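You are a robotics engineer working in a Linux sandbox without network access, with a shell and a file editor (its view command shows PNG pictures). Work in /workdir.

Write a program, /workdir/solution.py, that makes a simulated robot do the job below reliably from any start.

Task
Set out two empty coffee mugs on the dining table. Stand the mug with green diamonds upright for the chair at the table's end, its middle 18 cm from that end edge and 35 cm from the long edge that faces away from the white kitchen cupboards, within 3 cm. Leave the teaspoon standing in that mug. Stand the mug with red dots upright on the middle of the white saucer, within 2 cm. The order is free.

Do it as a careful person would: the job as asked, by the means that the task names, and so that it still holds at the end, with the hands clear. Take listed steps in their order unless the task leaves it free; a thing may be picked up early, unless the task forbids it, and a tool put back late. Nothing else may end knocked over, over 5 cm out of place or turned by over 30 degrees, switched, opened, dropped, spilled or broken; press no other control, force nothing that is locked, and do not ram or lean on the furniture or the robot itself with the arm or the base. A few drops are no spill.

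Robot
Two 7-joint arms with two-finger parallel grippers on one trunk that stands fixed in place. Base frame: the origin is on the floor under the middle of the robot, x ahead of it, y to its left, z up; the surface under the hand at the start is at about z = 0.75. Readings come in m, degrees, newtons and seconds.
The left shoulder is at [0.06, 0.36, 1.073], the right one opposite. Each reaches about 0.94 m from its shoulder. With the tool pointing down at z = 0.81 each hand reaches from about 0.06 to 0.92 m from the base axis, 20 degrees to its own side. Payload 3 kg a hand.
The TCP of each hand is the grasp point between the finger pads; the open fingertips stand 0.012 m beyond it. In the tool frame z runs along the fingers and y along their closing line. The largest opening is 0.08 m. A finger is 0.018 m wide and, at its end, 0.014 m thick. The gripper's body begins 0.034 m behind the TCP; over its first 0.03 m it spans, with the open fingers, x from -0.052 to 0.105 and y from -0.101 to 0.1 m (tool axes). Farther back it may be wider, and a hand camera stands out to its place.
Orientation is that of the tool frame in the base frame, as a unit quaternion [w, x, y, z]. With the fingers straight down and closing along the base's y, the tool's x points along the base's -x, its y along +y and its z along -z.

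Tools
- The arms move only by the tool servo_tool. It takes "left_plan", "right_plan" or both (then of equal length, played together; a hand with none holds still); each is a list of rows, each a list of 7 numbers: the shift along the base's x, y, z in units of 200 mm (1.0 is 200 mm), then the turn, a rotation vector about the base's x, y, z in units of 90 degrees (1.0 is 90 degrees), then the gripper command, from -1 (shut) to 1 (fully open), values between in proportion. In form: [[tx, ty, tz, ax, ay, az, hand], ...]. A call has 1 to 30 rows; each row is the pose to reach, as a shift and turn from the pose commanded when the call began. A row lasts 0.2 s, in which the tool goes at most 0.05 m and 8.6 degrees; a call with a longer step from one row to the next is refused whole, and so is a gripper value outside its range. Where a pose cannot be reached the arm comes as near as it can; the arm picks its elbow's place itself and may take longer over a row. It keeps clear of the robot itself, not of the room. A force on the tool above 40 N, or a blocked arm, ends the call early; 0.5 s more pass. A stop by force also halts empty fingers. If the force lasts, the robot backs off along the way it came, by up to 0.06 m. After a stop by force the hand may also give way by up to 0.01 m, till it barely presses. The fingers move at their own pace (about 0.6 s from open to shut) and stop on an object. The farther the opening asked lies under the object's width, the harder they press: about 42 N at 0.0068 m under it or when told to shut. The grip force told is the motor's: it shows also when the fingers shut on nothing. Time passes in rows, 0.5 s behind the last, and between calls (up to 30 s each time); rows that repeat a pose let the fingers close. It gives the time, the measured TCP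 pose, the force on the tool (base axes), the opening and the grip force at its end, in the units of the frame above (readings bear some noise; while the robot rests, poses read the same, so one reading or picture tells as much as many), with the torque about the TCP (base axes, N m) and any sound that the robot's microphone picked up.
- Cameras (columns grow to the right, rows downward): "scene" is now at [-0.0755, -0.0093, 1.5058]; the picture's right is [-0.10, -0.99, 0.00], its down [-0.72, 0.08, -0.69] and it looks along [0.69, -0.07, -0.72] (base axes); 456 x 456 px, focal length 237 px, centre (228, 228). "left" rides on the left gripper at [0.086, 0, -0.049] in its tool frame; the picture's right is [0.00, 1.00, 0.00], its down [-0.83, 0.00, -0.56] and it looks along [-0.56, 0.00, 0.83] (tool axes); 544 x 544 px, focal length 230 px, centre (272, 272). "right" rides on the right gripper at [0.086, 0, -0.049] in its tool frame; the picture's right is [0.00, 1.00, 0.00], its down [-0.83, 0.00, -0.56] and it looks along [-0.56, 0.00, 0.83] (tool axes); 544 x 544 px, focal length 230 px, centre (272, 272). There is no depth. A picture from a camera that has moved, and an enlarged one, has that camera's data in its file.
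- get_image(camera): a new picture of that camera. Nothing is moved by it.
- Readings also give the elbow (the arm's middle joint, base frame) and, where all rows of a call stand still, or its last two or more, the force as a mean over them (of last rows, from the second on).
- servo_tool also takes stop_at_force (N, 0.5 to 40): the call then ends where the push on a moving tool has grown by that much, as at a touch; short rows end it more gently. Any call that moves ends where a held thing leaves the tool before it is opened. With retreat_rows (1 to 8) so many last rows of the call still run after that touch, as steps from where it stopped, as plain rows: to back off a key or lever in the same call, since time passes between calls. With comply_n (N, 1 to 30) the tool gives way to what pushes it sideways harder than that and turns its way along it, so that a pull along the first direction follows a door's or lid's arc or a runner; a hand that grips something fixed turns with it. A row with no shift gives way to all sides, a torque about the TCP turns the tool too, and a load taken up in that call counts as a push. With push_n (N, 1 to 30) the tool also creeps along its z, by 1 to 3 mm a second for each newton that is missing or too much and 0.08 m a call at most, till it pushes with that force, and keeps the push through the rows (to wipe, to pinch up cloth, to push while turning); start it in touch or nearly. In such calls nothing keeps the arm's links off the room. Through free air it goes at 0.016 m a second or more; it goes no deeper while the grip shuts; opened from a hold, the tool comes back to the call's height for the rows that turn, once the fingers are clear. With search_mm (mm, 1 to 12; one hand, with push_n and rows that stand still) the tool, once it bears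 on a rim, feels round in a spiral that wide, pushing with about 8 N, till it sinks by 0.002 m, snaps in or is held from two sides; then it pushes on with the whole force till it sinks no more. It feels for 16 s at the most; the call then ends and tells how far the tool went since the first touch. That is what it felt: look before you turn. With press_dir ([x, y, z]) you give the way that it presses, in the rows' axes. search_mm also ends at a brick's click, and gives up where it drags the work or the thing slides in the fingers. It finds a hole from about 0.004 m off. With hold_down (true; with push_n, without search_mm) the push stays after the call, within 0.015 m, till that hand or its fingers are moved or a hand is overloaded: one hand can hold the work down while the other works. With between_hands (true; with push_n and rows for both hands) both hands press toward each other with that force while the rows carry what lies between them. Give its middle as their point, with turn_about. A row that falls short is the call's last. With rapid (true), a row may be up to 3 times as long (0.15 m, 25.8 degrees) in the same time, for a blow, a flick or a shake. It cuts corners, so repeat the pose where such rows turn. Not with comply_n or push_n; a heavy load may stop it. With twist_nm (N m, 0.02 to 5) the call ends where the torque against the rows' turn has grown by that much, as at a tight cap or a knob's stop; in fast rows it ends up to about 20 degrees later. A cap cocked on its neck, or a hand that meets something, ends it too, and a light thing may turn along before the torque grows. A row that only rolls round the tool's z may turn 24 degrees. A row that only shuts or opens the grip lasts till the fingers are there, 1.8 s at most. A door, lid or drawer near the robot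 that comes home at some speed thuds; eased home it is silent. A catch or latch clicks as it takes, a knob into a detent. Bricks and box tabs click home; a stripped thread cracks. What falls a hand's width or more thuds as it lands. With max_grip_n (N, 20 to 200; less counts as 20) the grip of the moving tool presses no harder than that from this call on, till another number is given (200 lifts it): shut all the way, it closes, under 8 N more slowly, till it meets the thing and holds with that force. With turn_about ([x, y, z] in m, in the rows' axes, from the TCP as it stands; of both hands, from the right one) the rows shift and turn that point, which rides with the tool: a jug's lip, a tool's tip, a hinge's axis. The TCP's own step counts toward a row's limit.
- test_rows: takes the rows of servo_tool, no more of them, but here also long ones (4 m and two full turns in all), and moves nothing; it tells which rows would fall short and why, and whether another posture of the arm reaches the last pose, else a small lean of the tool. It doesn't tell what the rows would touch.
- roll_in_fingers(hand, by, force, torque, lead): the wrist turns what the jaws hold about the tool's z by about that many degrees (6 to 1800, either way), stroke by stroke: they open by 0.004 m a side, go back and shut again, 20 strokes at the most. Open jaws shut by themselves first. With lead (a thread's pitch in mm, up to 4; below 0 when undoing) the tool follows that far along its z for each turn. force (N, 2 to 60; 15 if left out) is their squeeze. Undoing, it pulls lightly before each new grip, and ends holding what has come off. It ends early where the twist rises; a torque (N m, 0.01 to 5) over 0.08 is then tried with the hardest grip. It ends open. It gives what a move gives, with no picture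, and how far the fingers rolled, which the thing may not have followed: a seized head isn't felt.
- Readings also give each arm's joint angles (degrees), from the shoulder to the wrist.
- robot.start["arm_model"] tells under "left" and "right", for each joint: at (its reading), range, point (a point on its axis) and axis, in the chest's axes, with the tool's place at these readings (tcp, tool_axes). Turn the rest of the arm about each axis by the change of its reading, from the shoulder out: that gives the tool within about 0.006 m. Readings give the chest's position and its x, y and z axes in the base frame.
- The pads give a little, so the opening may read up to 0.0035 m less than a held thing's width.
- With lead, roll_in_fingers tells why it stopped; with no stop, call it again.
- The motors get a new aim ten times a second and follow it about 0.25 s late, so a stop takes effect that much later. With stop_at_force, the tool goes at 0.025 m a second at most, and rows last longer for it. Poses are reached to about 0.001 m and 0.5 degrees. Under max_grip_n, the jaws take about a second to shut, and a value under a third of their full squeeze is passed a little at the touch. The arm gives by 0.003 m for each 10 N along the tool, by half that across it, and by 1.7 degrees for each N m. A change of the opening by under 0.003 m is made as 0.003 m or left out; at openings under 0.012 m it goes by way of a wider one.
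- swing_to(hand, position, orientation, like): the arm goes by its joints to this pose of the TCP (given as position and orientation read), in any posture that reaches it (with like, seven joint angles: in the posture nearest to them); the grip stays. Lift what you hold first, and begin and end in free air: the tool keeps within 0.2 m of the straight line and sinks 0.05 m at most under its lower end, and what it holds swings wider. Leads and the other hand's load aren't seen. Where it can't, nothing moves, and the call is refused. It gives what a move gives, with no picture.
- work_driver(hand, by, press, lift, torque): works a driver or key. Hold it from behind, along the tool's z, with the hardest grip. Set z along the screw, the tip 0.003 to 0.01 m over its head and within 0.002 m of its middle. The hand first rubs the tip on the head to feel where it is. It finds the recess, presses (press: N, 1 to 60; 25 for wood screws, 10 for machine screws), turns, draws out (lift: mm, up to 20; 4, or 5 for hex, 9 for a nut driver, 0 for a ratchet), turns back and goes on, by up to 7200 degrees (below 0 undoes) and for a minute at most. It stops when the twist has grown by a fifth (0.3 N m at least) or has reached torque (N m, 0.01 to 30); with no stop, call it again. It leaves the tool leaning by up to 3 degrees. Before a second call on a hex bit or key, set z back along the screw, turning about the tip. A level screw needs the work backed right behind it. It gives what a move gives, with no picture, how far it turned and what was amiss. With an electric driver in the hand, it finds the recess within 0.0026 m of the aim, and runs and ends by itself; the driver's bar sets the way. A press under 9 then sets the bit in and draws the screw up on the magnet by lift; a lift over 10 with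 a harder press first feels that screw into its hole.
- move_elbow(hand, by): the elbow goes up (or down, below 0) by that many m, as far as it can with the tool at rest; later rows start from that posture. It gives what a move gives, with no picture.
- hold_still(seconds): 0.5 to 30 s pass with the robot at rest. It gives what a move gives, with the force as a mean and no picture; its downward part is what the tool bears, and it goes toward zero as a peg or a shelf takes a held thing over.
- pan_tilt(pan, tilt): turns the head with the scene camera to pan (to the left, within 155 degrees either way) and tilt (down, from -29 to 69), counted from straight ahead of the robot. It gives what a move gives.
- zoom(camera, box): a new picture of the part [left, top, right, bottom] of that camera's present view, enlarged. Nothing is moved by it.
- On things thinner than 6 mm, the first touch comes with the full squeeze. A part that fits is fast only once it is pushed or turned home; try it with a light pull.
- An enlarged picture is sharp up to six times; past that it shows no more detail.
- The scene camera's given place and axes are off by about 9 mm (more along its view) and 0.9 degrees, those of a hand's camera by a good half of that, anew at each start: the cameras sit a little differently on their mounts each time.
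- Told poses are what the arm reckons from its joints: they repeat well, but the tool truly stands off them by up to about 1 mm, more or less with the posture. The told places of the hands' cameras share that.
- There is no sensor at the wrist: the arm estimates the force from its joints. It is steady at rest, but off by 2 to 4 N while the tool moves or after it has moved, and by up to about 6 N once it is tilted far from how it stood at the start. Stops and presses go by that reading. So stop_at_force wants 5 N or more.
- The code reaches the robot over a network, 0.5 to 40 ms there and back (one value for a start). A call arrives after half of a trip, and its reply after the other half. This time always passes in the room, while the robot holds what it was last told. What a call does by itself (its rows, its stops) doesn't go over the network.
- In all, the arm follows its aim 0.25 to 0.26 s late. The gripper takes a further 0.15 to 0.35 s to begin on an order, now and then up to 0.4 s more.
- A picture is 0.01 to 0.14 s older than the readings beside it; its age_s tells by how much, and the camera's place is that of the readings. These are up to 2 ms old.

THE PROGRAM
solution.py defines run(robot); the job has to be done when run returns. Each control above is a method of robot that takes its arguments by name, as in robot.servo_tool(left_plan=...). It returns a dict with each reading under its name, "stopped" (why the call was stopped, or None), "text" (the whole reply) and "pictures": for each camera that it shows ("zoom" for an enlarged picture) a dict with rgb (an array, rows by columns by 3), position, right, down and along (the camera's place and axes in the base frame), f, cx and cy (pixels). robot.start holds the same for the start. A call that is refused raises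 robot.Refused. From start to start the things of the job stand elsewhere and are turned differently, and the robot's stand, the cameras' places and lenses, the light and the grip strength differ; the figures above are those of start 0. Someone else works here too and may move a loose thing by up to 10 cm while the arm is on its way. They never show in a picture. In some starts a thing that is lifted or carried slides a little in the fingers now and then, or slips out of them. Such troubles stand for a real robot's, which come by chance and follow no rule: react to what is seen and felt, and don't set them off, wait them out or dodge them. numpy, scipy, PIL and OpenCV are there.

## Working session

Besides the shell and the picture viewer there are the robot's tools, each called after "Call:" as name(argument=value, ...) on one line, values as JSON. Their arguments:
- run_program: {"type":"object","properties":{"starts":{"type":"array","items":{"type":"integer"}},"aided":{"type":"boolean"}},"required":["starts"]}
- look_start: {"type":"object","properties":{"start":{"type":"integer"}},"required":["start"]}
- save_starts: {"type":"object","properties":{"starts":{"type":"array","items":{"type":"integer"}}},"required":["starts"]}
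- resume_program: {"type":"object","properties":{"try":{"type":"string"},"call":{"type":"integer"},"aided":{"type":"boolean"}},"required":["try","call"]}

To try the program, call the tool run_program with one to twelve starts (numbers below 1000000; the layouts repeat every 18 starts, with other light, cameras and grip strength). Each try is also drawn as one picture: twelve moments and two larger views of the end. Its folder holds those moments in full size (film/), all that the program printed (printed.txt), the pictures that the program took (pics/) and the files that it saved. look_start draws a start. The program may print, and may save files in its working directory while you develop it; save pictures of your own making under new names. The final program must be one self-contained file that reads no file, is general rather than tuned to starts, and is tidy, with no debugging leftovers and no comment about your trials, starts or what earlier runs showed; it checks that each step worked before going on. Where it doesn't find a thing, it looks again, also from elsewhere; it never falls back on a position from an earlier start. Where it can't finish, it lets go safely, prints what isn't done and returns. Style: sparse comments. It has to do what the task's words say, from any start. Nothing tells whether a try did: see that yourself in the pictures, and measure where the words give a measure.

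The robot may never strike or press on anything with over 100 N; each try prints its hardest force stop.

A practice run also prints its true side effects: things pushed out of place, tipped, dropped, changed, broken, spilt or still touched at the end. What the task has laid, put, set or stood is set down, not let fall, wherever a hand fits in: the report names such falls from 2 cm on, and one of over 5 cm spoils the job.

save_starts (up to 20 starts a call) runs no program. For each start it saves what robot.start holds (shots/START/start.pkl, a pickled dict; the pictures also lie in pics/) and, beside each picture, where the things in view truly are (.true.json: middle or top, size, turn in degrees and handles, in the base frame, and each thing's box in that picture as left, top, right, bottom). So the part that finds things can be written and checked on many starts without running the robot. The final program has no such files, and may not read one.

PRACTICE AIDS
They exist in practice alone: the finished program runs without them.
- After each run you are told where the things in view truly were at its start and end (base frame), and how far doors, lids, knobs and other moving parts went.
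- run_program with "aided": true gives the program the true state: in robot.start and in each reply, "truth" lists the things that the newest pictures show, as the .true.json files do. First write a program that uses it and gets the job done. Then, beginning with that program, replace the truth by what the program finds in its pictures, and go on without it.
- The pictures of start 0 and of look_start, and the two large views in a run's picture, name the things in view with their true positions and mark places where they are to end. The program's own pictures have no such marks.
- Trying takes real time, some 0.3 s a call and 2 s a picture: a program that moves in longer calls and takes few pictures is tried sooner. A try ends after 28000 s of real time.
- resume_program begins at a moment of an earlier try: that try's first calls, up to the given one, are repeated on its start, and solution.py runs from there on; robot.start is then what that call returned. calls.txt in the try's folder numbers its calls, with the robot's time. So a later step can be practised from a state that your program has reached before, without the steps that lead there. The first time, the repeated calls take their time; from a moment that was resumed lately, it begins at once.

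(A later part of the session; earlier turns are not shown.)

View /tmp/hright.png

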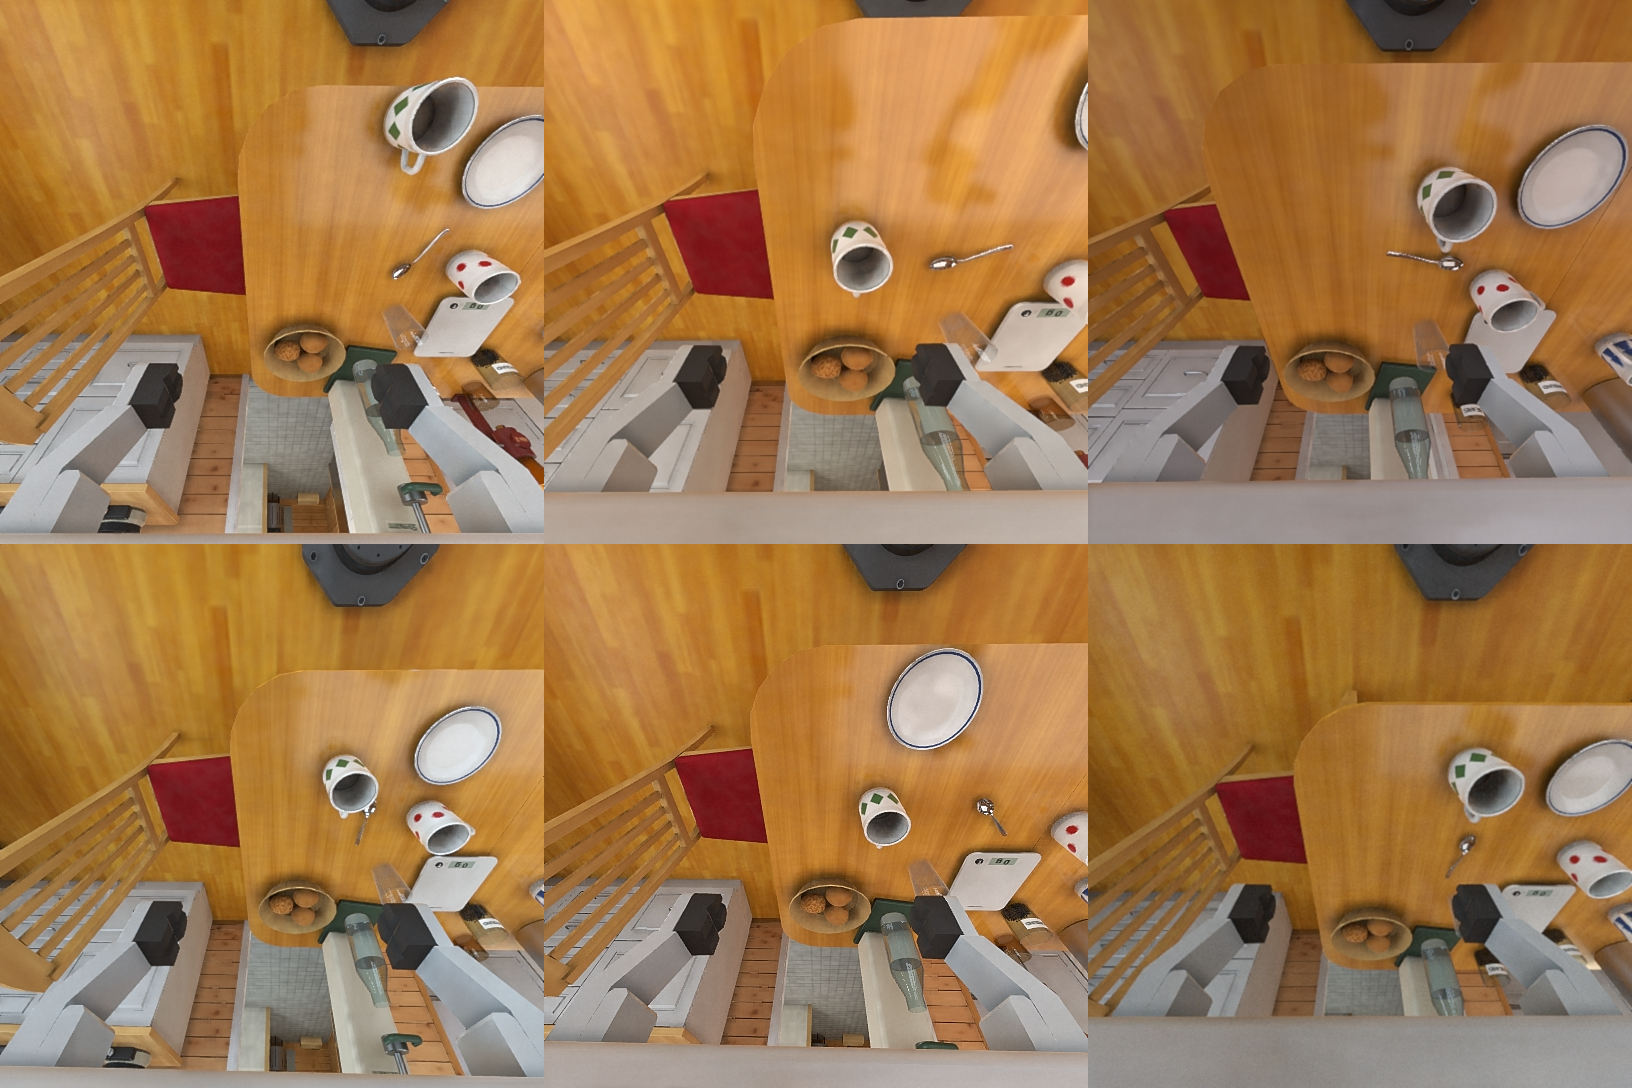

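Call:
look_start(start=15)

```text
clock: 0.0
left_position: [0.6782, 0.1368, 1.0494]
left_orientation: [0.0, 0.0, 1.0, 0.0]
left_ft_force: [0.0, 0.0, 0.0]
left_wrist_torque: [0.0, 0.0, 0.0]
left_gripper_width: 0.08
left_grasp_force: 0.1
left_joint angles: [18.0, 20.1, 2.2, 94.5, -0.8, 65.4, 20.3]
left_elbow: [0.2361, 0.3001, 1.3407]
right_position: [0.4853, -0.331, 1.0679]
right_orientation: [-0.001, 0.0, 1.0, 0.0]
right_ft_force: [0.0, 0.0, 0.0]
right_wrist_torque: [0.0, 0.0, 0.0]
right_gripper_width: 0.08
right_grasp_force: 0.0
right_joint angles: [-0.1, -20.7, 3.7, 141.1, 1.6, 59.7, 2.6]
right_elbow: [0.025, -0.3551, 1.398]
chest position: [-0.0, 0.0, 1.0729]
chest axes: [[1.0, 0.0, 0.0], [0.0, 1.0, 0.0], [0.0, 0.0, 1.0]]
head pan, tilt: [3.5, 37.8]
pictures: runs/002_start15/pics/000_scene.png, runs/002_start15/pics/000_right.png, runs/002_start15/pics/000_left.png
```

```bash
cd /workdir; python3 -c "
import pickle,numpy as np
np.set_printoptions(precision=4,suppress=True)
for s in range(18):
    d=pickle.load(open(f'shots/{s}/start.pkl','rb'))
    for c in ['left','right']:
        p=d['pictures'][c]
        print(s,c,p['position']-np.array(d[c+'_position']),p['along'],p['right'],p['f'],p['cx'],p['cy'])
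"
```

```text
0 left [-0.0858  0.0005  0.0495] [ 0.5623 -0.0003 -0.8269] [-0.0003  1.     -0.0005] 230.4 272.0 272.0
0 right [-0.0862  0.0011  0.049 ] [ 0.5627 -0.     -0.8266] [-0.0001  1.     -0.0001] 230.4 272.0 272.0
1 left [-0.0855  0.0004  0.0493] [ 0.5626 -0.0015 -0.8267] [ 0.0012  1.     -0.0009] 230.4 272.0 272.0
1 right [-0.0862  0.0009  0.049 ] [ 0.5623 -0.0011 -0.827 ] [ 0.0012  1.     -0.0006] 230.4 272.0 272.0
2 left [-0.0857  0.0006  0.0493] [ 0.564  -0.0013 -0.8259] [ 0.0002  1.     -0.0015] 230.4 272.0 272.0
2 right [-0.0862  0.0009  0.0492] [ 0.5617 -0.0019 -0.8274] [ 0.0012  1.     -0.0014] 230.4 272.0 272.0
3 left [-0.0859  0.0008  0.0492] [ 0.5618 -0.0008 -0.8272] [ 0.001   1.     -0.0002] 230.4 272.0 272.0
3 right [-0.0859  0.0009  0.0493] [ 0.5618 -0.0005 -0.8273] [0.0011 1.     0.0002] 230.4 272.0 272.0
4 left [-0.0858  0.0005  0.0493] [ 0.5602  0.0005 -0.8284] [0.0005 1.     0.0009] 230.4 272.0 272.0
4 right [-0.0865  0.0009  0.0491] [ 0.5609  0.0004 -0.8279] [-0.0002  1.      0.0004] 230.4 272.0 272.0
5 left [-0.0855  0.0006  0.0489] [ 0.5621  0.0019 -0.8272] [-0.001   1.      0.0016] 230.4 272.0 272.0
5 right [-0.0866  0.0013  0.0492] [ 0.5625  0.0004 -0.8268] [0.0003 1.     0.0009] 230.4 272.0 272.0
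6 left [-0.0858  0.0009  0.0493] [ 0.5619 -0.0014 -0.8272] [ 0.0015  1.     -0.0007] 230.4 272.0 272.0
6 right [-0.0861  0.001   0.0491] [ 0.5616 -0.001  -0.8274] [ 0.0011  1.     -0.0005] 230.4 272.0 272.0
7 left [-0.0855  0.0008  0.0493] [ 0.5611 -0.0004 -0.8278] [0.0019 1.     0.0008] 230.4 272.0 272.0
7 right [-0.0863  0.001   0.0489] [ 0.5609 -0.0008 -0.8279] [ 0.0013  1.     -0.0001] 230.4 272.0 272.0
8 left [-0.0859  0.0007  0.0491] [ 0.5623 -0.     -0.8269] [0.0013 1.     0.0009] 230.4 272.0 272.0
8 right [-0.0863  0.0007  0.049 ] [ 0.5619 -0.0003 -0.8272] [0.0016 1.     0.0006] 230.4 272.0 272.0
9 left [-0.0858  0.0008  0.0494] [ 0.5638 -0.0005 -0.8259] [0.0013 1.     0.0003] 230.4 272.0 272.0
9 right [-0.0862  0.0012  0.0494] [ 0.5636 -0.0006 -0.8261] [0.0017 1.     0.0005] 230.4 272.0 272.0
10 left [-0.086   0.0008  0.0494] [ 0.5632 -0.0007 -0.8263] [-0.0003  1.     -0.0011] 230.4 272.0 272.0
10 right [-0.0863  0.0011  0.049 ] [ 0.5632 -0.0017 -0.8263] [-0.0002  1.     -0.0021] 230.4 272.0 272.0
11 left [-0.0856  0.0004  0.0496] [ 0.5598  0.0013 -0.8286] [-0.001   1.      0.0009] 230.4 272.0 272.0
11 right [-0.0862  0.0011  0.0492] [ 0.5603 -0.0007 -0.8283] [-0.0003  1.     -0.001 ] 230.4 272.0 272.0
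12 left [-0.0858  0.0006  0.0491] [ 0.5612  0.0005 -0.8277] [0.     1.     0.0006] 230.4 272.0 272.0
12 right [-0.0863  0.0009  0.049 ] [ 0.5617 -0.0005 -0.8273] [ 0.0009  1.     -0.0001] 230.4 272.0 272.0
13 left [-0.0861  0.0009  0.0491] [ 0.5625 -0.0002 -0.8268] [0.0004 1.     0.    ] 230.4 272.0 272.0
13 right [-0.0865  0.0008  0.0493] [ 0.5623 -0.0002 -0.827 ] [0.0008 1.     0.0003] 230.4 272.0 272.0
14 left [-0.0858  0.0005  0.0493] [ 0.5631 -0.0005 -0.8264] [ 0.0008  1.     -0.0001] 230.4 272.0 272.0
14 right [-0.0863  0.0007  0.0489] [ 0.5626 -0.0016 -0.8267] [ 0.0015  1.     -0.0009] 230.4 272.0 272.0
15 left [-0.0856  0.0007  0.0493] [ 0.5606 -0.0012 -0.828 ] [ 0.0005  1.     -0.0011] 230.4 272.0 272.0
15 right [-0.0862  0.001   0.049 ] [ 0.5599 -0.0007 -0.8285] [-0.0002  1.     -0.0009] 230.4 272.0 272.0
16 left [-0.0861  0.0004  0.0491] [ 0.5635  0.0018 -0.8261] [-0.0021  1.      0.0008] 230.4 272.0 272.0
16 right [-0.0862  0.0014  0.0493] [ 0.5609 -0.0011 -0.8279] [0.0023 1.     0.0003] 230.4 272.0 272.0
17 left [-0.0856  0.0007  0.0491] [ 0.5612  0.0005 -0.8277] [-0.0016  1.     -0.0006] 230.4 272.0 272.0
17 right [-0.0864  0.001   0.0488] [ 0.5618 -0.0002 -0.8272] [-0.0003  1.     -0.0003] 230.4 272.0 272.0
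```

View /workdir/runs/002_start15/pics/000_right.png

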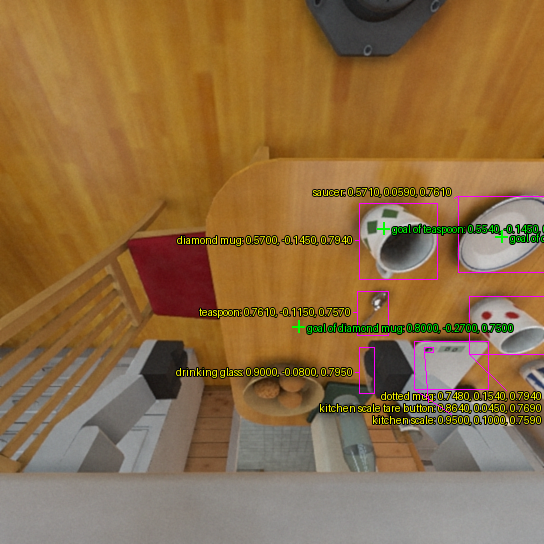

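```bash
cd /workdir; cat > base.py <<'E'
import numpy as np, pickle, time
from scipy.spatial.transform import Rotation as Rot
def quat_R(q): return Rot.from_quat([q[1],q[2],q[3],q[0]]).as_matrix()
def R_quat(R):
    x,y,z,w=Rot.from_matrix(R).as_quat(); return [float(w),float(x),float(y),float(z)]
DOWN=np.diag([-1.,1,-1])
def tool(yaw=0,pitch=0,roll=0):
    return Rot.from_euler('z',yaw,degrees=True).as_matrix()@Rot.from_euler('yx',[pitch,roll],degrees=True).as_matrix()@DOWN
class B:
    def __init__(s,robot):
        s.r=robot; s.last=robot.start; s.g={'left':1.,'right':1.}; s.log=[]
    def pose(s,h): return np.array(s.last[h+'_position']),quat_R(s.last[h+'_orientation'])
    def move(s,h,p,R=None,g=None,step=0.04,**kw):
        for _ in range(5):
            p0,R0=s.pose(h)
            if R is None: R=R0
            if g is not None: s.g[h]=g
            d=np.array(p)-p0; w=Rot.from_matrix(R@R0.T).as_rotvec(degrees=True)
            n=max(1,int(np.ceil(max(np.linalg.norm(d)/step,np.linalg.norm(w)/7))))
            rows=[[*(d*k/n/0.2),*(w*k/n/90),s.g[h]] for k in range(1,min(n,30)+1)]
            s.last=s.r.servo_tool(**{h+'_plan':[[float(x) for x in r] for r in rows]},**kw)
            if n<=30 or s.last['stopped']: break
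        return s.last
    def pic(s,c,tag=''):
        r=s.r.get_image(camera=c); p=dict(r['pictures'][c]); p['tag']=tag; p['cam']=c; p['read']={k:v for k,v in s.last.items() if k not in('pictures','text')}; p['truth']=r.get('truth'); s.log.append(p); return r
    def zoom(s,c,box,tag=''):
        r=s.r.zoom(camera=c,box=box); p=dict(r['pictures']['zoom']); p['tag']=tag; p['cam']=c; p['read']={k:v for k,v in s.last.items() if k not in('pictures','text')}; s.log.append(p); return r
    def save(s): pickle.dump(s.log,open('log.pkl','wb'))
E
cat base.py > solution.py; cat >> solution.py <<'E'
def show(r):
    print({k:(v if k!='pictures' else {c:{kk:(vv if kk!='rgb' else vv.shape) for kk,vv in p.items()} for c,p in v.items()}) for k,v in r.items()})
def run(robot):
    b=B(robot)
    show(b.move('right',[0.62,-0.17,0.93],tool()))
    show(b.pic('right'))
    show(b.zoom('right',[136,100,408,372]))
    show(b.zoom('right',[72,300,472,544]))
    b.move('right',[0.70,-0.08,0.90],tool(0,0))
    b.pic('right'); b.zoom('right',[180,150,420,390])
    b.move('right',[0.74,-0.03,0.90],tool(0,30))
    b.pic('right'); b.zoom('right',[180,150,420,390])
    show(robot.test_rows(right_plan=[[0.5,0,0,0,0,0,1],[1.5,0,0,0,0,0,1]]))
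    b.move('right',[0.55,-0.25,1.05],tool(0,0))
    b.move('left',[0.55,0.15,1.05],tool(0,0))
    b.move('right',[0.55,-0.15,1.0],tool(90,-45))
    b.pic('right'); b.zoom('right',[136,100,408,372])
    b.move('left',[0.55,0.15,1.05],tool(-90,0))
    b.pic('right'); b.zoom('right',[136,100,408,372])
    b.move('left',[0.55,0.15,1.05],tool(-90,0),g=-1)
    b.move('left',[0.55,0.15,1.05],tool(-90,0),g=-1)
    b.pic('right'); b.pic('left')
    show(robot.hold_still(seconds=0.5))
    show(robot.pan_tilt(pan=0,tilt=45))
    b.pic('scene'); b.zoom('scene',[120,120,340,340])
    b.save()
E
```

```text
(no output)
```

Call:
run_program(starts=[0], aided=true)

```text
start 0: the program ran to its end; ended at 21 s after 27 calls; force stops 0; side effects: none; picture: runs/003_start0/film.png
truly, at the start (base frame, m): diamond mug middle [0.584, -0.192, 0.794], turned 0.0 degrees; east half dining table top top [0.96, 0.35, 0.75], turned -90.0 degrees; teaspoon middle [0.753, -0.03, 0.757], turned -77.0 degrees; dotted mug middle [0.67, 0.207, 0.794], turned 90.0 degrees; saucer middle [0.579, 0.038, 0.761], turned -63.0 degrees; kitchen scale tare button middle [0.814, 0.145, 0.769], slid to -0.0 (shut 0.0, open 0.002); drinking glass middle [0.85, 0.02, 0.795], turned -90.0 degrees
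truly, at the end (base frame, m): diamond mug middle [0.584, -0.192, 0.794], turned 0.0 degrees; east half dining table top top [0.96, 0.35, 0.75], turned -90.0 degrees; teaspoon middle [0.753, -0.03, 0.757], turned -77.0 degrees; dotted mug middle [0.67, 0.207, 0.794], turned 90.0 degrees; saucer middle [0.579, 0.038, 0.761], turned -63.0 degrees; kitchen scale tare button middle [0.814, 0.145, 0.769], slid to -0.0 (shut 0.0, open 0.002); drinking glass middle [0.85, 0.02, 0.795], turned -90.0 degrees; cardamom bun middle [0.939, -0.177, 0.775]
truly, parts that move: kitchen scale tare button slides from 0 (shut) to 2 (open) mm: -0 at the start, -0 to -0 on the way, -0 at the end; soda maker head slides from 0 (shut) to 52 (open) mm: 0.2 at the start, 0.2 to 0.2 on the way, 0.2 at the end
0.1497, 1.0005]\nright_orientation: [-0.268, 0.655, -0.653, -0.268]\nright_ft_force: [3.6, 0.2, -1.8]\nright_wrist_torque: [0.13, 0.1, 0.14]\nright_gripper_width: 0.08\nright_grasp_force: 0.0\nright_joint angles: [16.9, 1.6, -4.1, 132.7, 59.8, 52.6, -118.6]\nright_elbow: [0.149, -0.339, 1.3871]\nchest position: [0.0001, 0.0001, 1.0732]\nchest axes: [[1.0, 0.0, 0.0], [0.0, 1.0, 0.0], [0.0, 0.0, 1.0]]\nhead pan, tilt: [0.1, 45.0]', 'clock': 21.2, 'left_position': [0.5491, 0.1497, 1.0497], 'left_orientation': [-0.002, 0.707, 0.707, -0.001], 'left_ft_force': [1.4, -0.9, 0.9], 'left_wrist_torque': [0.14, 0.15, 0.18], 'left_gripper_width': 0.0, 'left_grasp_force': 20.0, 'left_joint angles': [18.6, -1.2, 4.7, 123.2, 0.1, 58.2, -66.8], 'left_elbow': [0.129, 0.33, 1.3909], 'right_position': [0.5504, -0.1497, 1.0005], 'right_orientation': [-0.268, 0.655, -0.653, -0.268], 'right_ft_force': [3.6, 0.2, -1.8], 'right_wrist_torque': [0.13, 0.1, 0.14], 'right_gripper_width': 0.08, 'right_grasp_force':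 0.0, 'right_joint angles': [16.9, 1.6, -4.1, 132.7, 59.8, 52.6, -118.6], 'right_elbow': [0.149, -0.339, 1.3871], 'chest position': [0.0001, 0.0001, 1.0732], 'chest axes': [[1.0, 0.0, 0.0], [0.0, 1.0, 0.0], [0.0, 0.0, 1.0]], 'head pan, tilt': [0.1, 45.0], 'truth': [{'name': 'diamond mug', 'centre': [0.584, -0.192, 0.794], 'size': [0.111, 0.079, 0.088], 'yaw': 0.0, 'tilt': 0, 'foot_top_z': [0.75, 0.838]}, {'name': 'east half dining table top', 'top': [0.96, 0.35, 0.75], 'size': [1.24, 0.56], 'yaw': -90.0}, {'name': 'teaspoon', 'centre': [0.753, -0.03, 0.757], 'size': [0.14, 0.029, 0.014], 'yaw': -77.0, 'tilt': 0, 'foot_top_z': [0.75, 0.764], 'handles': [[0.749, -0.011, 0.757]]}, {'name': 'dotted mug', 'centre': [0.67, 0.207, 0.794], 'size': [0.111, 0.079, 0.088], 'yaw': 90.0, 'tilt': 0, 'foot_top_z': [0.75, 0.838]}, {'name': 'saucer', 'centre': [0.579, 0.038, 0.761], 'size': [0.136, 0.138, 0.022], 'yaw': -63.0, 'tilt': 0, 'foot_top_z': [0.75, 0.772]}, {'name': 'kitchen scale tare button', 'centre': [0.814, 0.145, 0.769], 'handles': [[0.814, 0.145, 0.771]], 'moves': 'slides', 'axis': [0.0, 0.0, -1.0], 'now': -0.0, 'shut_open': [0.0, 0.002]}, {'name': 'drinking glass', 'centre': [0.85, 0.02, 0.795], 'size': [0.072, 0.072, 0.09], 'yaw': -90.0, 'tilt': 0, 'foot_top_z': [0.75, 0.84]}, {'name': 'cardamom bun', 'centre': [0.939, -0.177, 0.775], 'corners': [[0.974, -0.179, 0.777], [0.939, -0.141, 0.776], [0.905, -0.18, 0.774], [0.94, -0.211, 0.774]], 'top_z': 0.796}], 'pictures': {}}
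```

```bash
cd /workdir; ls runs/003_start0 runs/003_start0/pics runs/003_start0/film; cat runs/003_start0/calls.txt | cut -c1-200; python3 - <<'E'
import re
for l in open('runs/003_start0/printed.txt'):
    l=re.sub(r"'truth': \[.*\], 'pictures'","'pictures'",l)
    print(l[:700],'.....',l[-600:]); print()
E
```

```text
runs/003_start0:
calls.txt
film
film.png
log.pkl
pics
printed.txt
solution.py

runs/003_start0/film:
00_0s.png
01_0s.png
02_6s.png
03_6s.png
04_13s.png
05_13s.png
06_19s.png
07_19s.png
08_21s.png
09_21s.png
10_21s.png
11_21s.png

runs/003_start0/pics:
000_left.json
000_left.png
000_right.json
000_right.png
000_scene.json
000_scene.png
002_right.json
002_right.png
003_zoom.json
003_zoom.png
004_zoom.json
004_zoom.png
006_right.json
006_right.png
007_zoom.json
007_zoom.png
010_right.json
010_right.png
011_zoom.json
011_zoom.png
017_right.json
017_right.png
018_zoom.json
018_zoom.png
020_right.json
020_right.png
021_zoom.json
021_zoom.png
025_right.json
025_right.png
026_left.json
026_left.png
029_scene.json
029_scene.png
030_zoom.json
030_zoom.png
1 2.3 s servo_tool
2 2.3 s get_image
3 2.4 s zoom
4 2.4 s zoom
5 3.9 s servo_tool
6 3.9 s get_image
7 3.9 s zoom
8 6.2 s servo_tool
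9 6.2 s get_image
10 6.2 s zoom
11 6.2 s test_rows
12 8.8 s servo_tool
13 9.9 s servo_tool
14 13.4 s servo_tool
15 13.5 s get_image
16 13.5 s zoom
17 16.6 s servo_tool
18 16.7 s get_image
19 16.7 s zoom
20 18.2 s servo_tool
21 19.0 s servo_tool
22 19.0 s get_image
23 19.0 s get_image
24 20.1 s hold_still
25 21.2 s pan_tilt
26 21.2 s get_image
27 21.2 s zoom
{'stopped': None, 'text': "clock: 2.3\nleft_position: [0.5943, 0.1388, 1.126]\nleft_orientation: [0.0, 0.0, 1.0, 0.0]\nleft_ft_force: [-0.3, -0.5, 2.1]\nleft_wrist_torque: [0.14, -0.2, 0.03]\nleft_gripper_width: 0.08\nleft_grasp_force: 0.1\nleft_joint angles: [18.1, 3.4, 4.5, 106.1, -0.3, 70.5, 22.7]\nleft_elbow: [0.154, 0.3231, 1.384]\nright_position: [0.6199, -0.171, 0.9296]\nright_orientation: [0.0, 0.0, 1.0, 0.0]\nright_ft_force: [-0.4, 1.0, 2.1]\nright_wrist_torque: [-0.09, -0.03, -0.1]\nright_gripper_width: 0.08\nright_grasp_force: 0.0\nright_joint angles: [10.9, 17.5, 8.1, 117.7, -3.4, 45.0, 21.0]\nright_elbow: [0.2279, -0.3163, 1.35]\nright joints allow a turn about the tool's z of:  ..... 22.7], 'left_elbow': [0.154, 0.3231, 1.384], 'right_position': [0.6199, -0.171, 0.9296], 'right_orientation': [0.0, 0.0, 1.0, 0.0], 'right_ft_force': [-0.4, 1.0, 2.1], 'right_wrist_torque': [-0.09, -0.03, -0.1], 'right_gripper_width': 0.08, 'right_grasp_force': 0.0, 'right_joint angles': [10.9, 17.5, 8.1, 117.7, -3.4, 45.0, 21.0], 'right_elbow': [0.2279, -0.3163, 1.35], "right joints allow a turn about the tool's z of": [100.0, -260.0], 'chest position': [0.0001, 0.0001, 1.0732], 'chest axes': [[1.0, 0.0, 0.0], [0.0, 1.0, 0.0], [0.0, 0.0, 1.0]], 'head pan, tilt': [-6.0, 46.4], 'pictures': {}}


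{'stopped': None, 'text': 'taken', 'taken': '', 'pictures': {'right': {'position': array([ 0.5337, -0.1699,  0.9786]), 'right': array([-0.e+00,  1.e+00, -2.e-04]), 'down': array([8.266e-01, 2.000e-04, 5.629e-01]), 'along': array([ 5.629e-01, -2.000e-04, -8.266e-01]), 'f': 230.4, 'cx': 272.0, 'cy': 272.0, 'age_s': 0.12, 'rgb': (544, 544, 3)}}}
 ..... {'stopped': None, 'text': 'taken', 'taken': '', 'pictures': {'right': {'position': array([ 0.5337, -0.1699,  0.9786]), 'right': array([-0.e+00,  1.e+00, -2.e-04]), 'down': array([8.266e-01, 2.000e-04, 5.629e-01]), 'along': array([ 5.629e-01, -2.000e-04, -8.266e-01]), 'f': 230.4, 'cx': 272.0, 'cy': 272.0, 'age_s': 0.12, 'rgb': (544, 544, 3)}}}


{'stopped': None, 'text': '2.00 times; it has an f, cx and cy of its own', '2.00 times; it has an f, cx and cy of its own': '', 'pictures': {'zoom': {'position': array([ 0.5337, -0.1699,  0.9786]), 'right': array([-0.e+00,  1.e+00, -2.e-04]), 'down': array([8.265e-01, 1.000e-04, 5.629e-01]), 'along': array([ 5.629e-01, -2.000e-04, -8.265e-01]), 'f': 460.7, 'cx': 272.0, 'cy': 344.0, 'age_s': 0.127, 'rgb': (544, 544, 3)}}}
 ..... {'stopped': None, 'text': '2.00 times; it has an f, cx and cy of its own', '2.00 times; it has an f, cx and cy of its own': '', 'pictures': {'zoom': {'position': array([ 0.5337, -0.1699,  0.9786]), 'right': array([-0.e+00,  1.e+00, -2.e-04]), 'down': array([8.265e-01, 1.000e-04, 5.629e-01]), 'along': array([ 5.629e-01, -2.000e-04, -8.265e-01]), 'f': 460.7, 'cx': 272.0, 'cy': 344.0, 'age_s': 0.127, 'rgb': (544, 544, 3)}}}


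{'stopped': None, 'text': '1.36 times; it has an f, cx and cy of its own', '1.36 times; it has an f, cx and cy of its own': '', 'pictures': {'zoom': {'position': array([ 0.5337, -0.1699,  0.9787]), 'right': array([-0.e+00,  1.e+00, -2.e-04]), 'down': array([8.265e-01, 1.000e-04, 5.629e-01]), 'along': array([ 5.629e-01, -2.000e-04, -8.265e-01]), 'f': 313.3, 'cx': 272.0, 'cy': 174.1, 'age_s': 0.133, 'rgb': (544, 544, 3)}}}
 ..... {'stopped': None, 'text': '1.36 times; it has an f, cx and cy of its own', '1.36 times; it has an f, cx and cy of its own': '', 'pictures': {'zoom': {'position': array([ 0.5337, -0.1699,  0.9787]), 'right': array([-0.e+00,  1.e+00, -2.e-04]), 'down': array([8.265e-01, 1.000e-04, 5.629e-01]), 'along': array([ 5.629e-01, -2.000e-04, -8.265e-01]), 'f': 313.3, 'cx': 272.0, 'cy': 174.1, 'age_s': 0.133, 'rgb': (544, 544, 3)}}}


{'stopped': None, 'text': 'right hand would fall short: row 1, 2 (row 1: the arm is stretched; short by 0.1 m and 0.0 degrees; no clear posture reaches the last pose from here)', 'right hand would fall short': 'row 1, 2 (row 1: the arm is stretched; short by 0.1 m and 0.0 degrees; no clear posture reaches the last pose from here)', 'pictures': {}}
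 ..... {'stopped': None, 'text': 'right hand would fall short: row 1, 2 (row 1: the arm is stretched; short by 0.1 m and 0.0 degrees; no clear posture reaches the last pose from here)', 'right hand would fall short': 'row 1, 2 (row 1: the arm is stretched; short by 0.1 m and 0.0 degrees; no clear posture reaches the last pose from here)', 'pictures': {}}


{'stopped': None, 'text': 'clock: 20.1\nleft_position: [0.5491, 0.1497, 1.0497]\nleft_orientation: [-0.002, 0.707, 0.707, -0.001]\nleft_ft_force: [1.3, -1.1, 0.8]\nleft_mean force: [1.31, -1.01, 0.83]\nleft_wrist_torque: [0.15, 0.14, 0.18]\nleft_gripper_width: 0.0\nleft_grasp_force: 20.5\nleft_joint angles: [18.6, -1.2, 4.7, 123.2, 0.1, 58.2, -66.8]\nleft_elbow: [0.129, 0.33, 1.3909]\nright_position: [0.5504, -0.1497, 1.0005]\nright_orientation: [-0.268, 0.655, -0.653, -0.268]\nright_ft_force: [3.8, 0.2, -1.7]\nright_mean force: [3.59, 0.13, -1.58]\nright_wrist_torque: [0.13, 0.12, 0.15]\nright_gripper_width: 0.08\nright_grasp_force: 0.1\nright_joint angles: [16.9, 1.6, -4.1, 132.7, 59.8, 52 ..... .2, 0.1, 58.2, -66.8], 'left_elbow': [0.129, 0.33, 1.3909], 'right_position': [0.5504, -0.1497, 1.0005], 'right_orientation': [-0.268, 0.655, -0.653, -0.268], 'right_ft_force': [3.8, 0.2, -1.7], 'right_mean force': [3.59, 0.13, -1.58], 'right_wrist_torque': [0.13, 0.12, 0.15], 'right_gripper_width': 0.08, 'right_grasp_force': 0.1, 'right_joint angles': [16.9, 1.6, -4.1, 132.7, 59.8, 52.6, -118.6], 'right_elbow': [0.149, -0.339, 1.3871], 'chest position': [0.0001, 0.0001, 1.0732], 'chest axes': [[1.0, 0.0, 0.0], [0.0, 1.0, 0.0], [0.0, 0.0, 1.0]], 'head pan, tilt': [-6.0, 46.4], 'pictures': {}}


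{'stopped': None, 'text': 'clock: 21.2\nleft_position: [0.5491, 0.1497, 1.0497]\nleft_orientation: [-0.002, 0.707, 0.707, -0.001]\nleft_ft_force: [1.4, -0.9, 0.9]\nleft_wrist_torque: [0.14, 0.15, 0.18]\nleft_gripper_width: 0.0\nleft_grasp_force: 20.0\nleft_joint angles: [18.6, -1.2, 4.7, 123.2, 0.1, 58.2, -66.8]\nleft_elbow: [0.129, 0.33, 1.3909]\nright_position: [0.5504, -0.1497, 1.0005]\nright_orientation: [-0.268, 0.655, -0.653, -0.268]\nright_ft_force: [3.6, 0.2, -1.8]\nright_wrist_torque: [0.13, 0.1, 0.14]\nright_gripper_width: 0.08\nright_grasp_force: 0.0\nright_joint angles: [16.9, 1.6, -4.1, 132.7, 59.8, 52.6, -118.6]\nright_elbow: [0.149, -0.339, 1.3871]\nchest position: [0.0001, 0. .....  'left_joint angles': [18.6, -1.2, 4.7, 123.2, 0.1, 58.2, -66.8], 'left_elbow': [0.129, 0.33, 1.3909], 'right_position': [0.5504, -0.1497, 1.0005], 'right_orientation': [-0.268, 0.655, -0.653, -0.268], 'right_ft_force': [3.6, 0.2, -1.8], 'right_wrist_torque': [0.13, 0.1, 0.14], 'right_gripper_width': 0.08, 'right_grasp_force': 0.0, 'right_joint angles': [16.9, 1.6, -4.1, 132.7, 59.8, 52.6, -118.6], 'right_elbow': [0.149, -0.339, 1.3871], 'chest position': [0.0001, 0.0001, 1.0732], 'chest axes': [[1.0, 0.0, 0.0], [0.0, 1.0, 0.0], [0.0, 0.0, 1.0]], 'head pan, tilt': [0.1, 45.0], 'pictures': {}}
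```

```bash
cd /workdir; cat > mont.py <<'E'
import sys
from PIL import Image
out,cols=sys.argv[1],int(sys.argv[2]); fs=sys.argv[3:]
ims=[Image.open(f).convert('RGB') for f in fs]
w=max(i.width for i in ims); h=max(i.height for i in ims)
W=Image.new('RGB',(w*cols,h*((len(ims)+cols-1)//cols)))
for k,i in enumerate(ims): W.paste(i,(w*(k%cols),h*(k//cols)))
W.save(out)
E
cd runs/003_start0/pics; python3 /workdir/mont.py /tmp/m.png 3 002_right.png 003_zoom.png 004_zoom.png 007_zoom.png 010_right.png 011_zoom.png;  python3 /workdir/mont.py /tmp/m2.png 3 017_right.png 018_zoom.png 021_zoom.png 025_right.png 026_left.png 030_zoom.png
```

```text
(no output)
```

View /tmp/m.png

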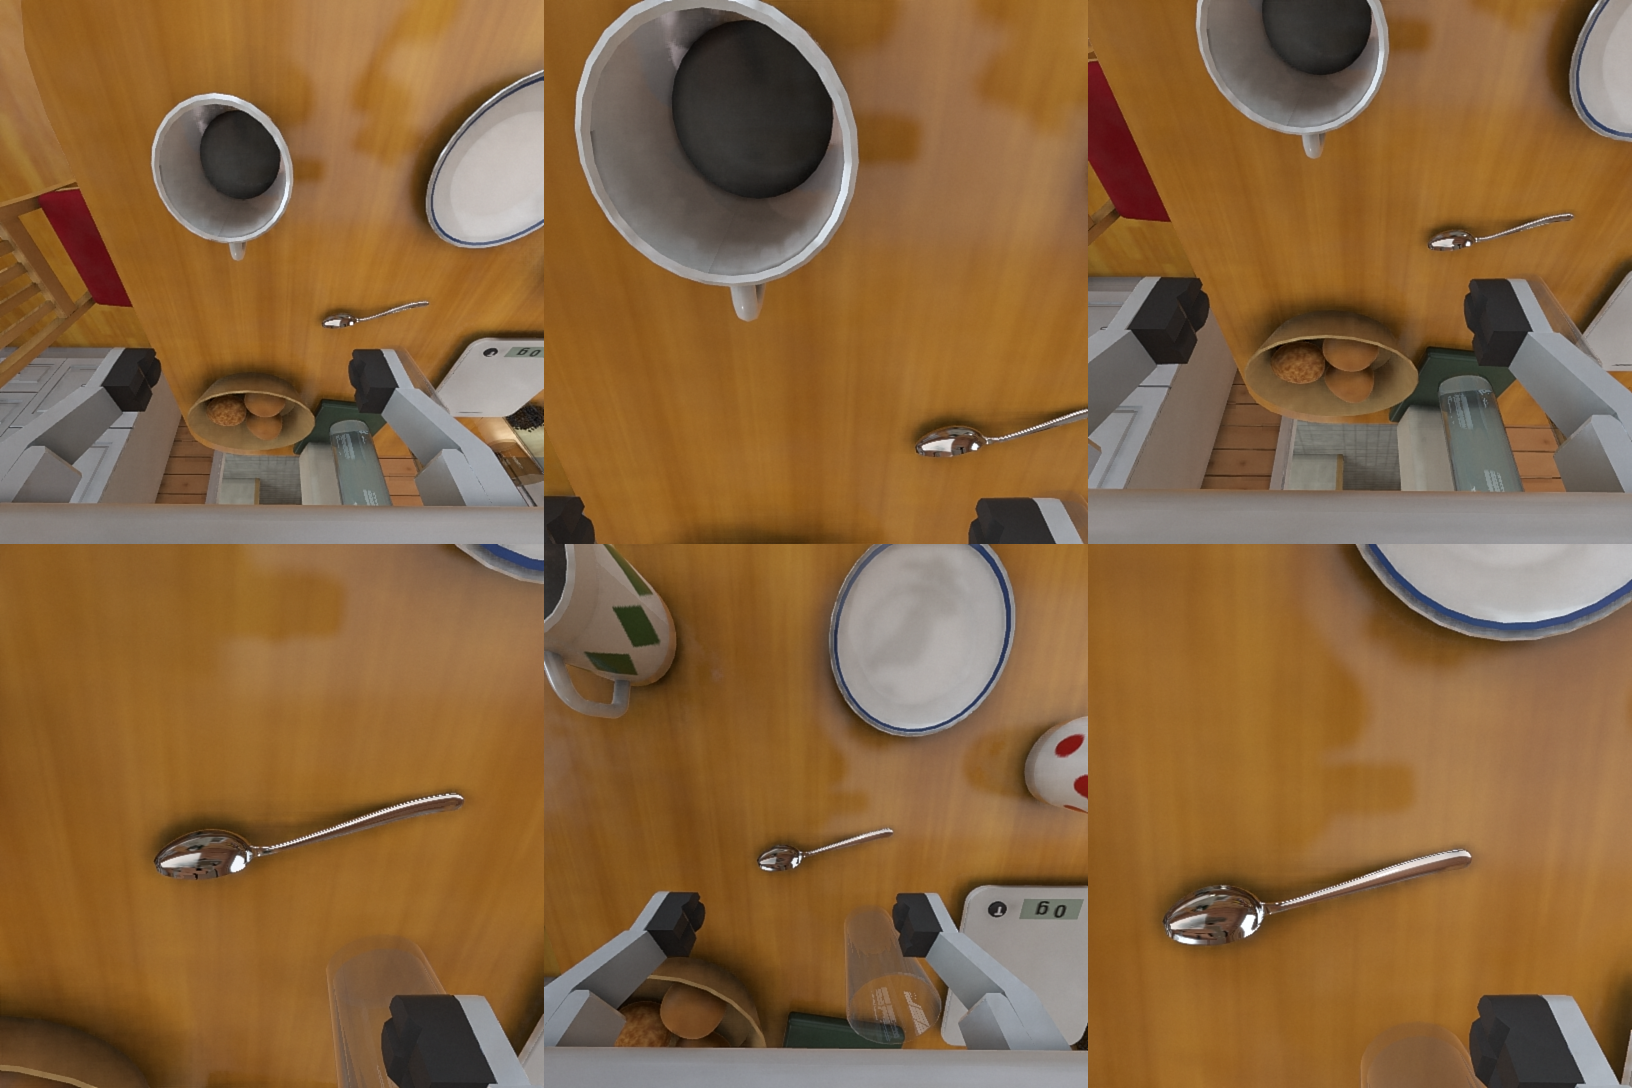

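View /tmp/m2.png

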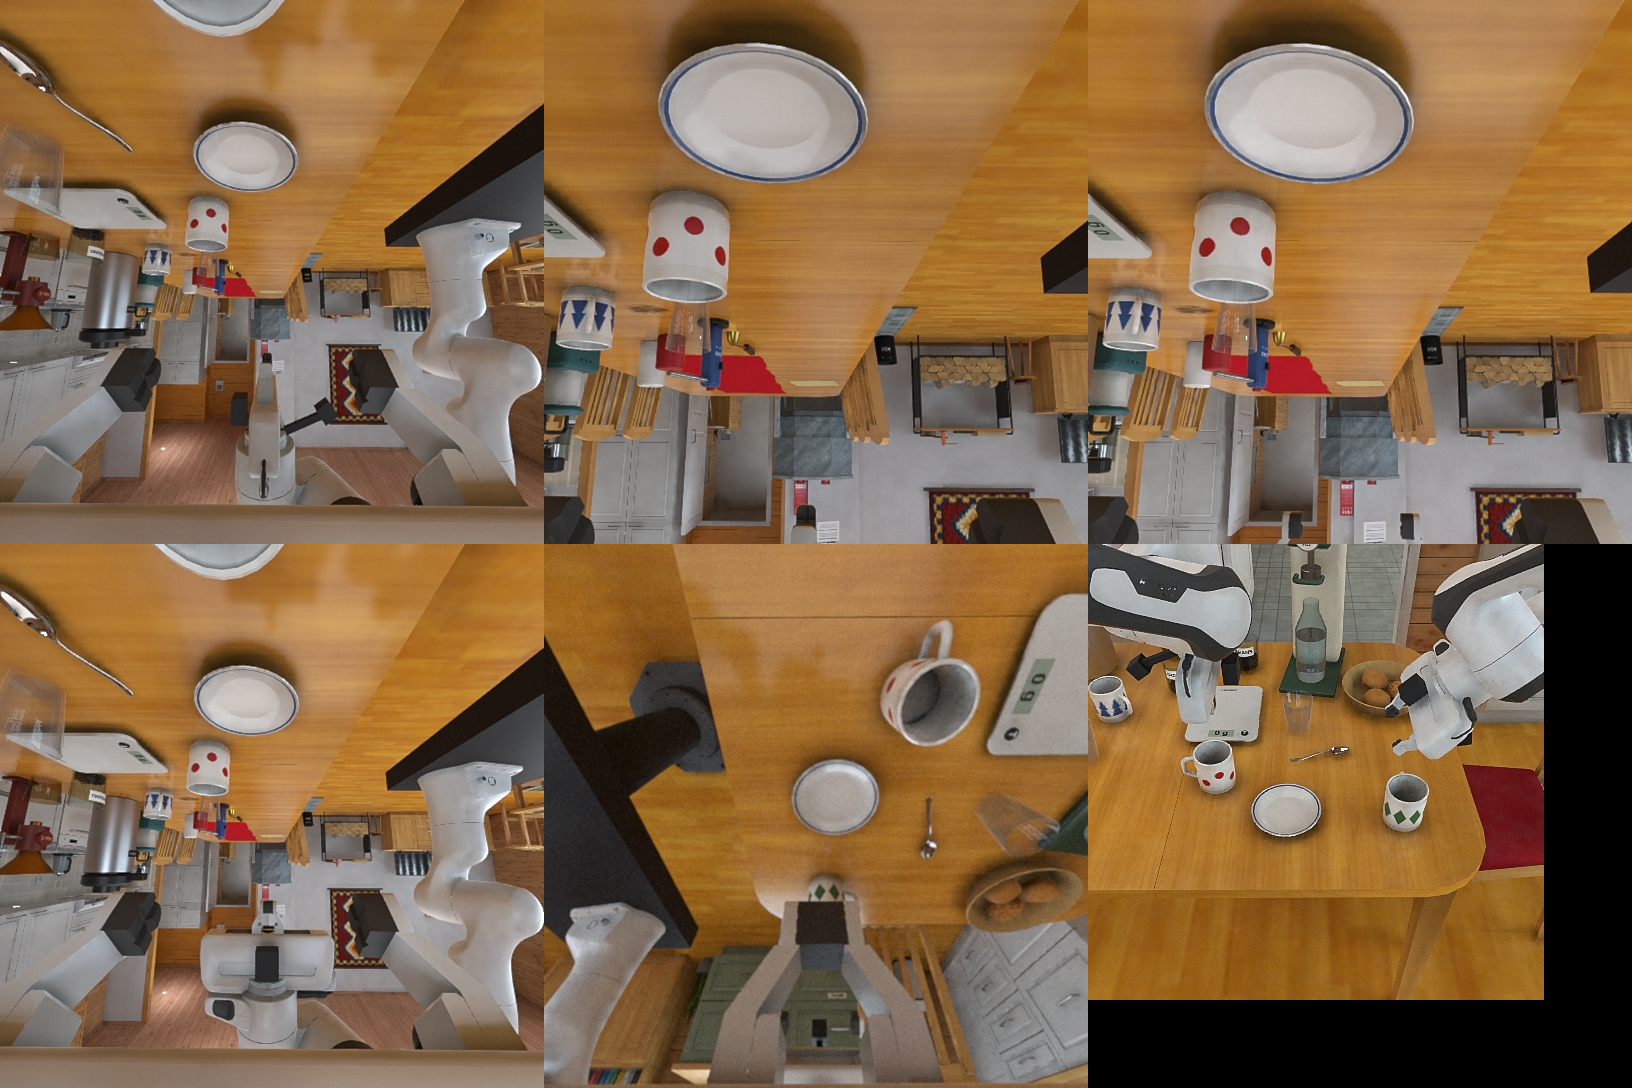

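```bash
cd /workdir; cat base.py > solution.py; cat >> solution.py <<'E'
def run(robot):
    b=B(robot)
    b.move('left',[0.55,0.20,1.05],tool(0,0))
    b.move('right',[0.55,-0.17,1.08],tool(90,-50))
    b.pic('right'); b.zoom('right',[162,190,382,410],'side')
    b.move('left',[0.55,0.20,1.05],tool(-90,0))
    b.pic('right'); b.zoom('right',[162,190,382,410],'front')
    b.move('left',[0.55,0.20,1.05],tool(90,0))
    b.pic('right'); b.zoom('right',[162,190,382,410],'back')
    b.move('left',[0.55,0.20,1.05],tool(90,0),g=-0.5)
    robot.hold_still(seconds=1)
    b.zoom('right',[222,230,322,330],'fing')
    b.save()
E
```

```text
(no output)
```

Call:
run_program(starts=[0])

```text
start 0: the program ran to its end; ended at 17 s after 13 calls; force stops 0; side effects: none; picture: runs/004_start0/film.png
truly, at the start (base frame, m): diamond mug middle [0.584, -0.192, 0.794], turned 0.0 degrees; east half dining table top top [0.96, 0.35, 0.75], turned -90.0 degrees; teaspoon middle [0.753, -0.03, 0.757], turned -77.0 degrees; dotted mug middle [0.67, 0.207, 0.794], turned 90.0 degrees; saucer middle [0.579, 0.038, 0.761], turned -63.0 degrees; kitchen scale tare button middle [0.814, 0.145, 0.769], slid to -0.0 (shut 0.0, open 0.002); drinking glass middle [0.85, 0.02, 0.795], turned -90.0 degrees
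truly, at the end (base frame, m): diamond mug middle [0.584, -0.192, 0.794], turned 0.0 degrees; east half dining table top top [0.96, 0.35, 0.75], turned -90.0 degrees; teaspoon middle [0.753, -0.03, 0.757], turned -77.0 degrees; dotted mug middle [0.67, 0.207, 0.794], turned 90.0 degrees; saucer middle [0.579, 0.038, 0.761], turned -63.0 degrees; kitchen scale tare button middle [0.814, 0.145, 0.769], slid to -0.0 (shut 0.0, open 0.002); drinking glass middle [0.85, 0.02, 0.795], turned -90.0 degrees; drinking glass middle [0.75, 0.5, 0.795], turned -90.0 degrees
truly, parts that move: kitchen scale tare button slides from 0 (shut) to 2 (open) mm: -0 at the start, -0 to -0 on the way, -0 at the end
```

```bash
cd /workdir; cat > /tmp/hv.py <<'E'
import pickle,numpy as np,cv2,sys
sys.path.insert(0,'/workdir')
from base import *
L=pickle.load(open('runs/004_start0/log.pkl','rb'))
def proj(p,X):
    d=X-p['position']; z=d@p['along']
    return np.stack([p['cx']+p['f']*(d@p['right'])/z,p['cy']+p['f']*(d@p['down'])/z],-1)
outs=[]
for p in L:
    if p['tag'] in('side','back','front','fing'):
        P=np.array(p['read']['left_position']);R=quat_R(p['read']['left_orientation'])
        s=2500 if p['tag']!='fing' else 6000
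        n=750
        u=(np.arange(n)-n/2)/s; v=(np.arange(n)-n*0.9)/s
        U,V=np.meshgrid(u,v)
        ax=R[:,0] if p['tag']=='side' else R[:,1]
        X=P+U[...,None]*ax+V[...,None]*R[:,2]
        q=proj(p,X).astype(np.float32)-0.5
        im=cv2.remap(p['rgb'],q[...,0],q[...,1],cv2.INTER_CUBIC)[...,::-1].copy()
        st=0.02 if s==2500 else 0.01
        for k in range(-15,16):
            x=int(n/2+k*st*s); y=int(n*.9+k*st*s)
            cv2.line(im,(x,0),(x,n),(0,255,0) if k else (0,0,255),1); cv2.line(im,(0,y),(n,y),(0,255,0) if k else (0,0,255),1)
        outs.append(im)
cv2.imwrite('/tmp/m.png',np.vstack([np.hstack(outs[:2]),np.hstack(outs[2:])]))
E
python3 /tmp/hv.py
```

```text
(no output)
```

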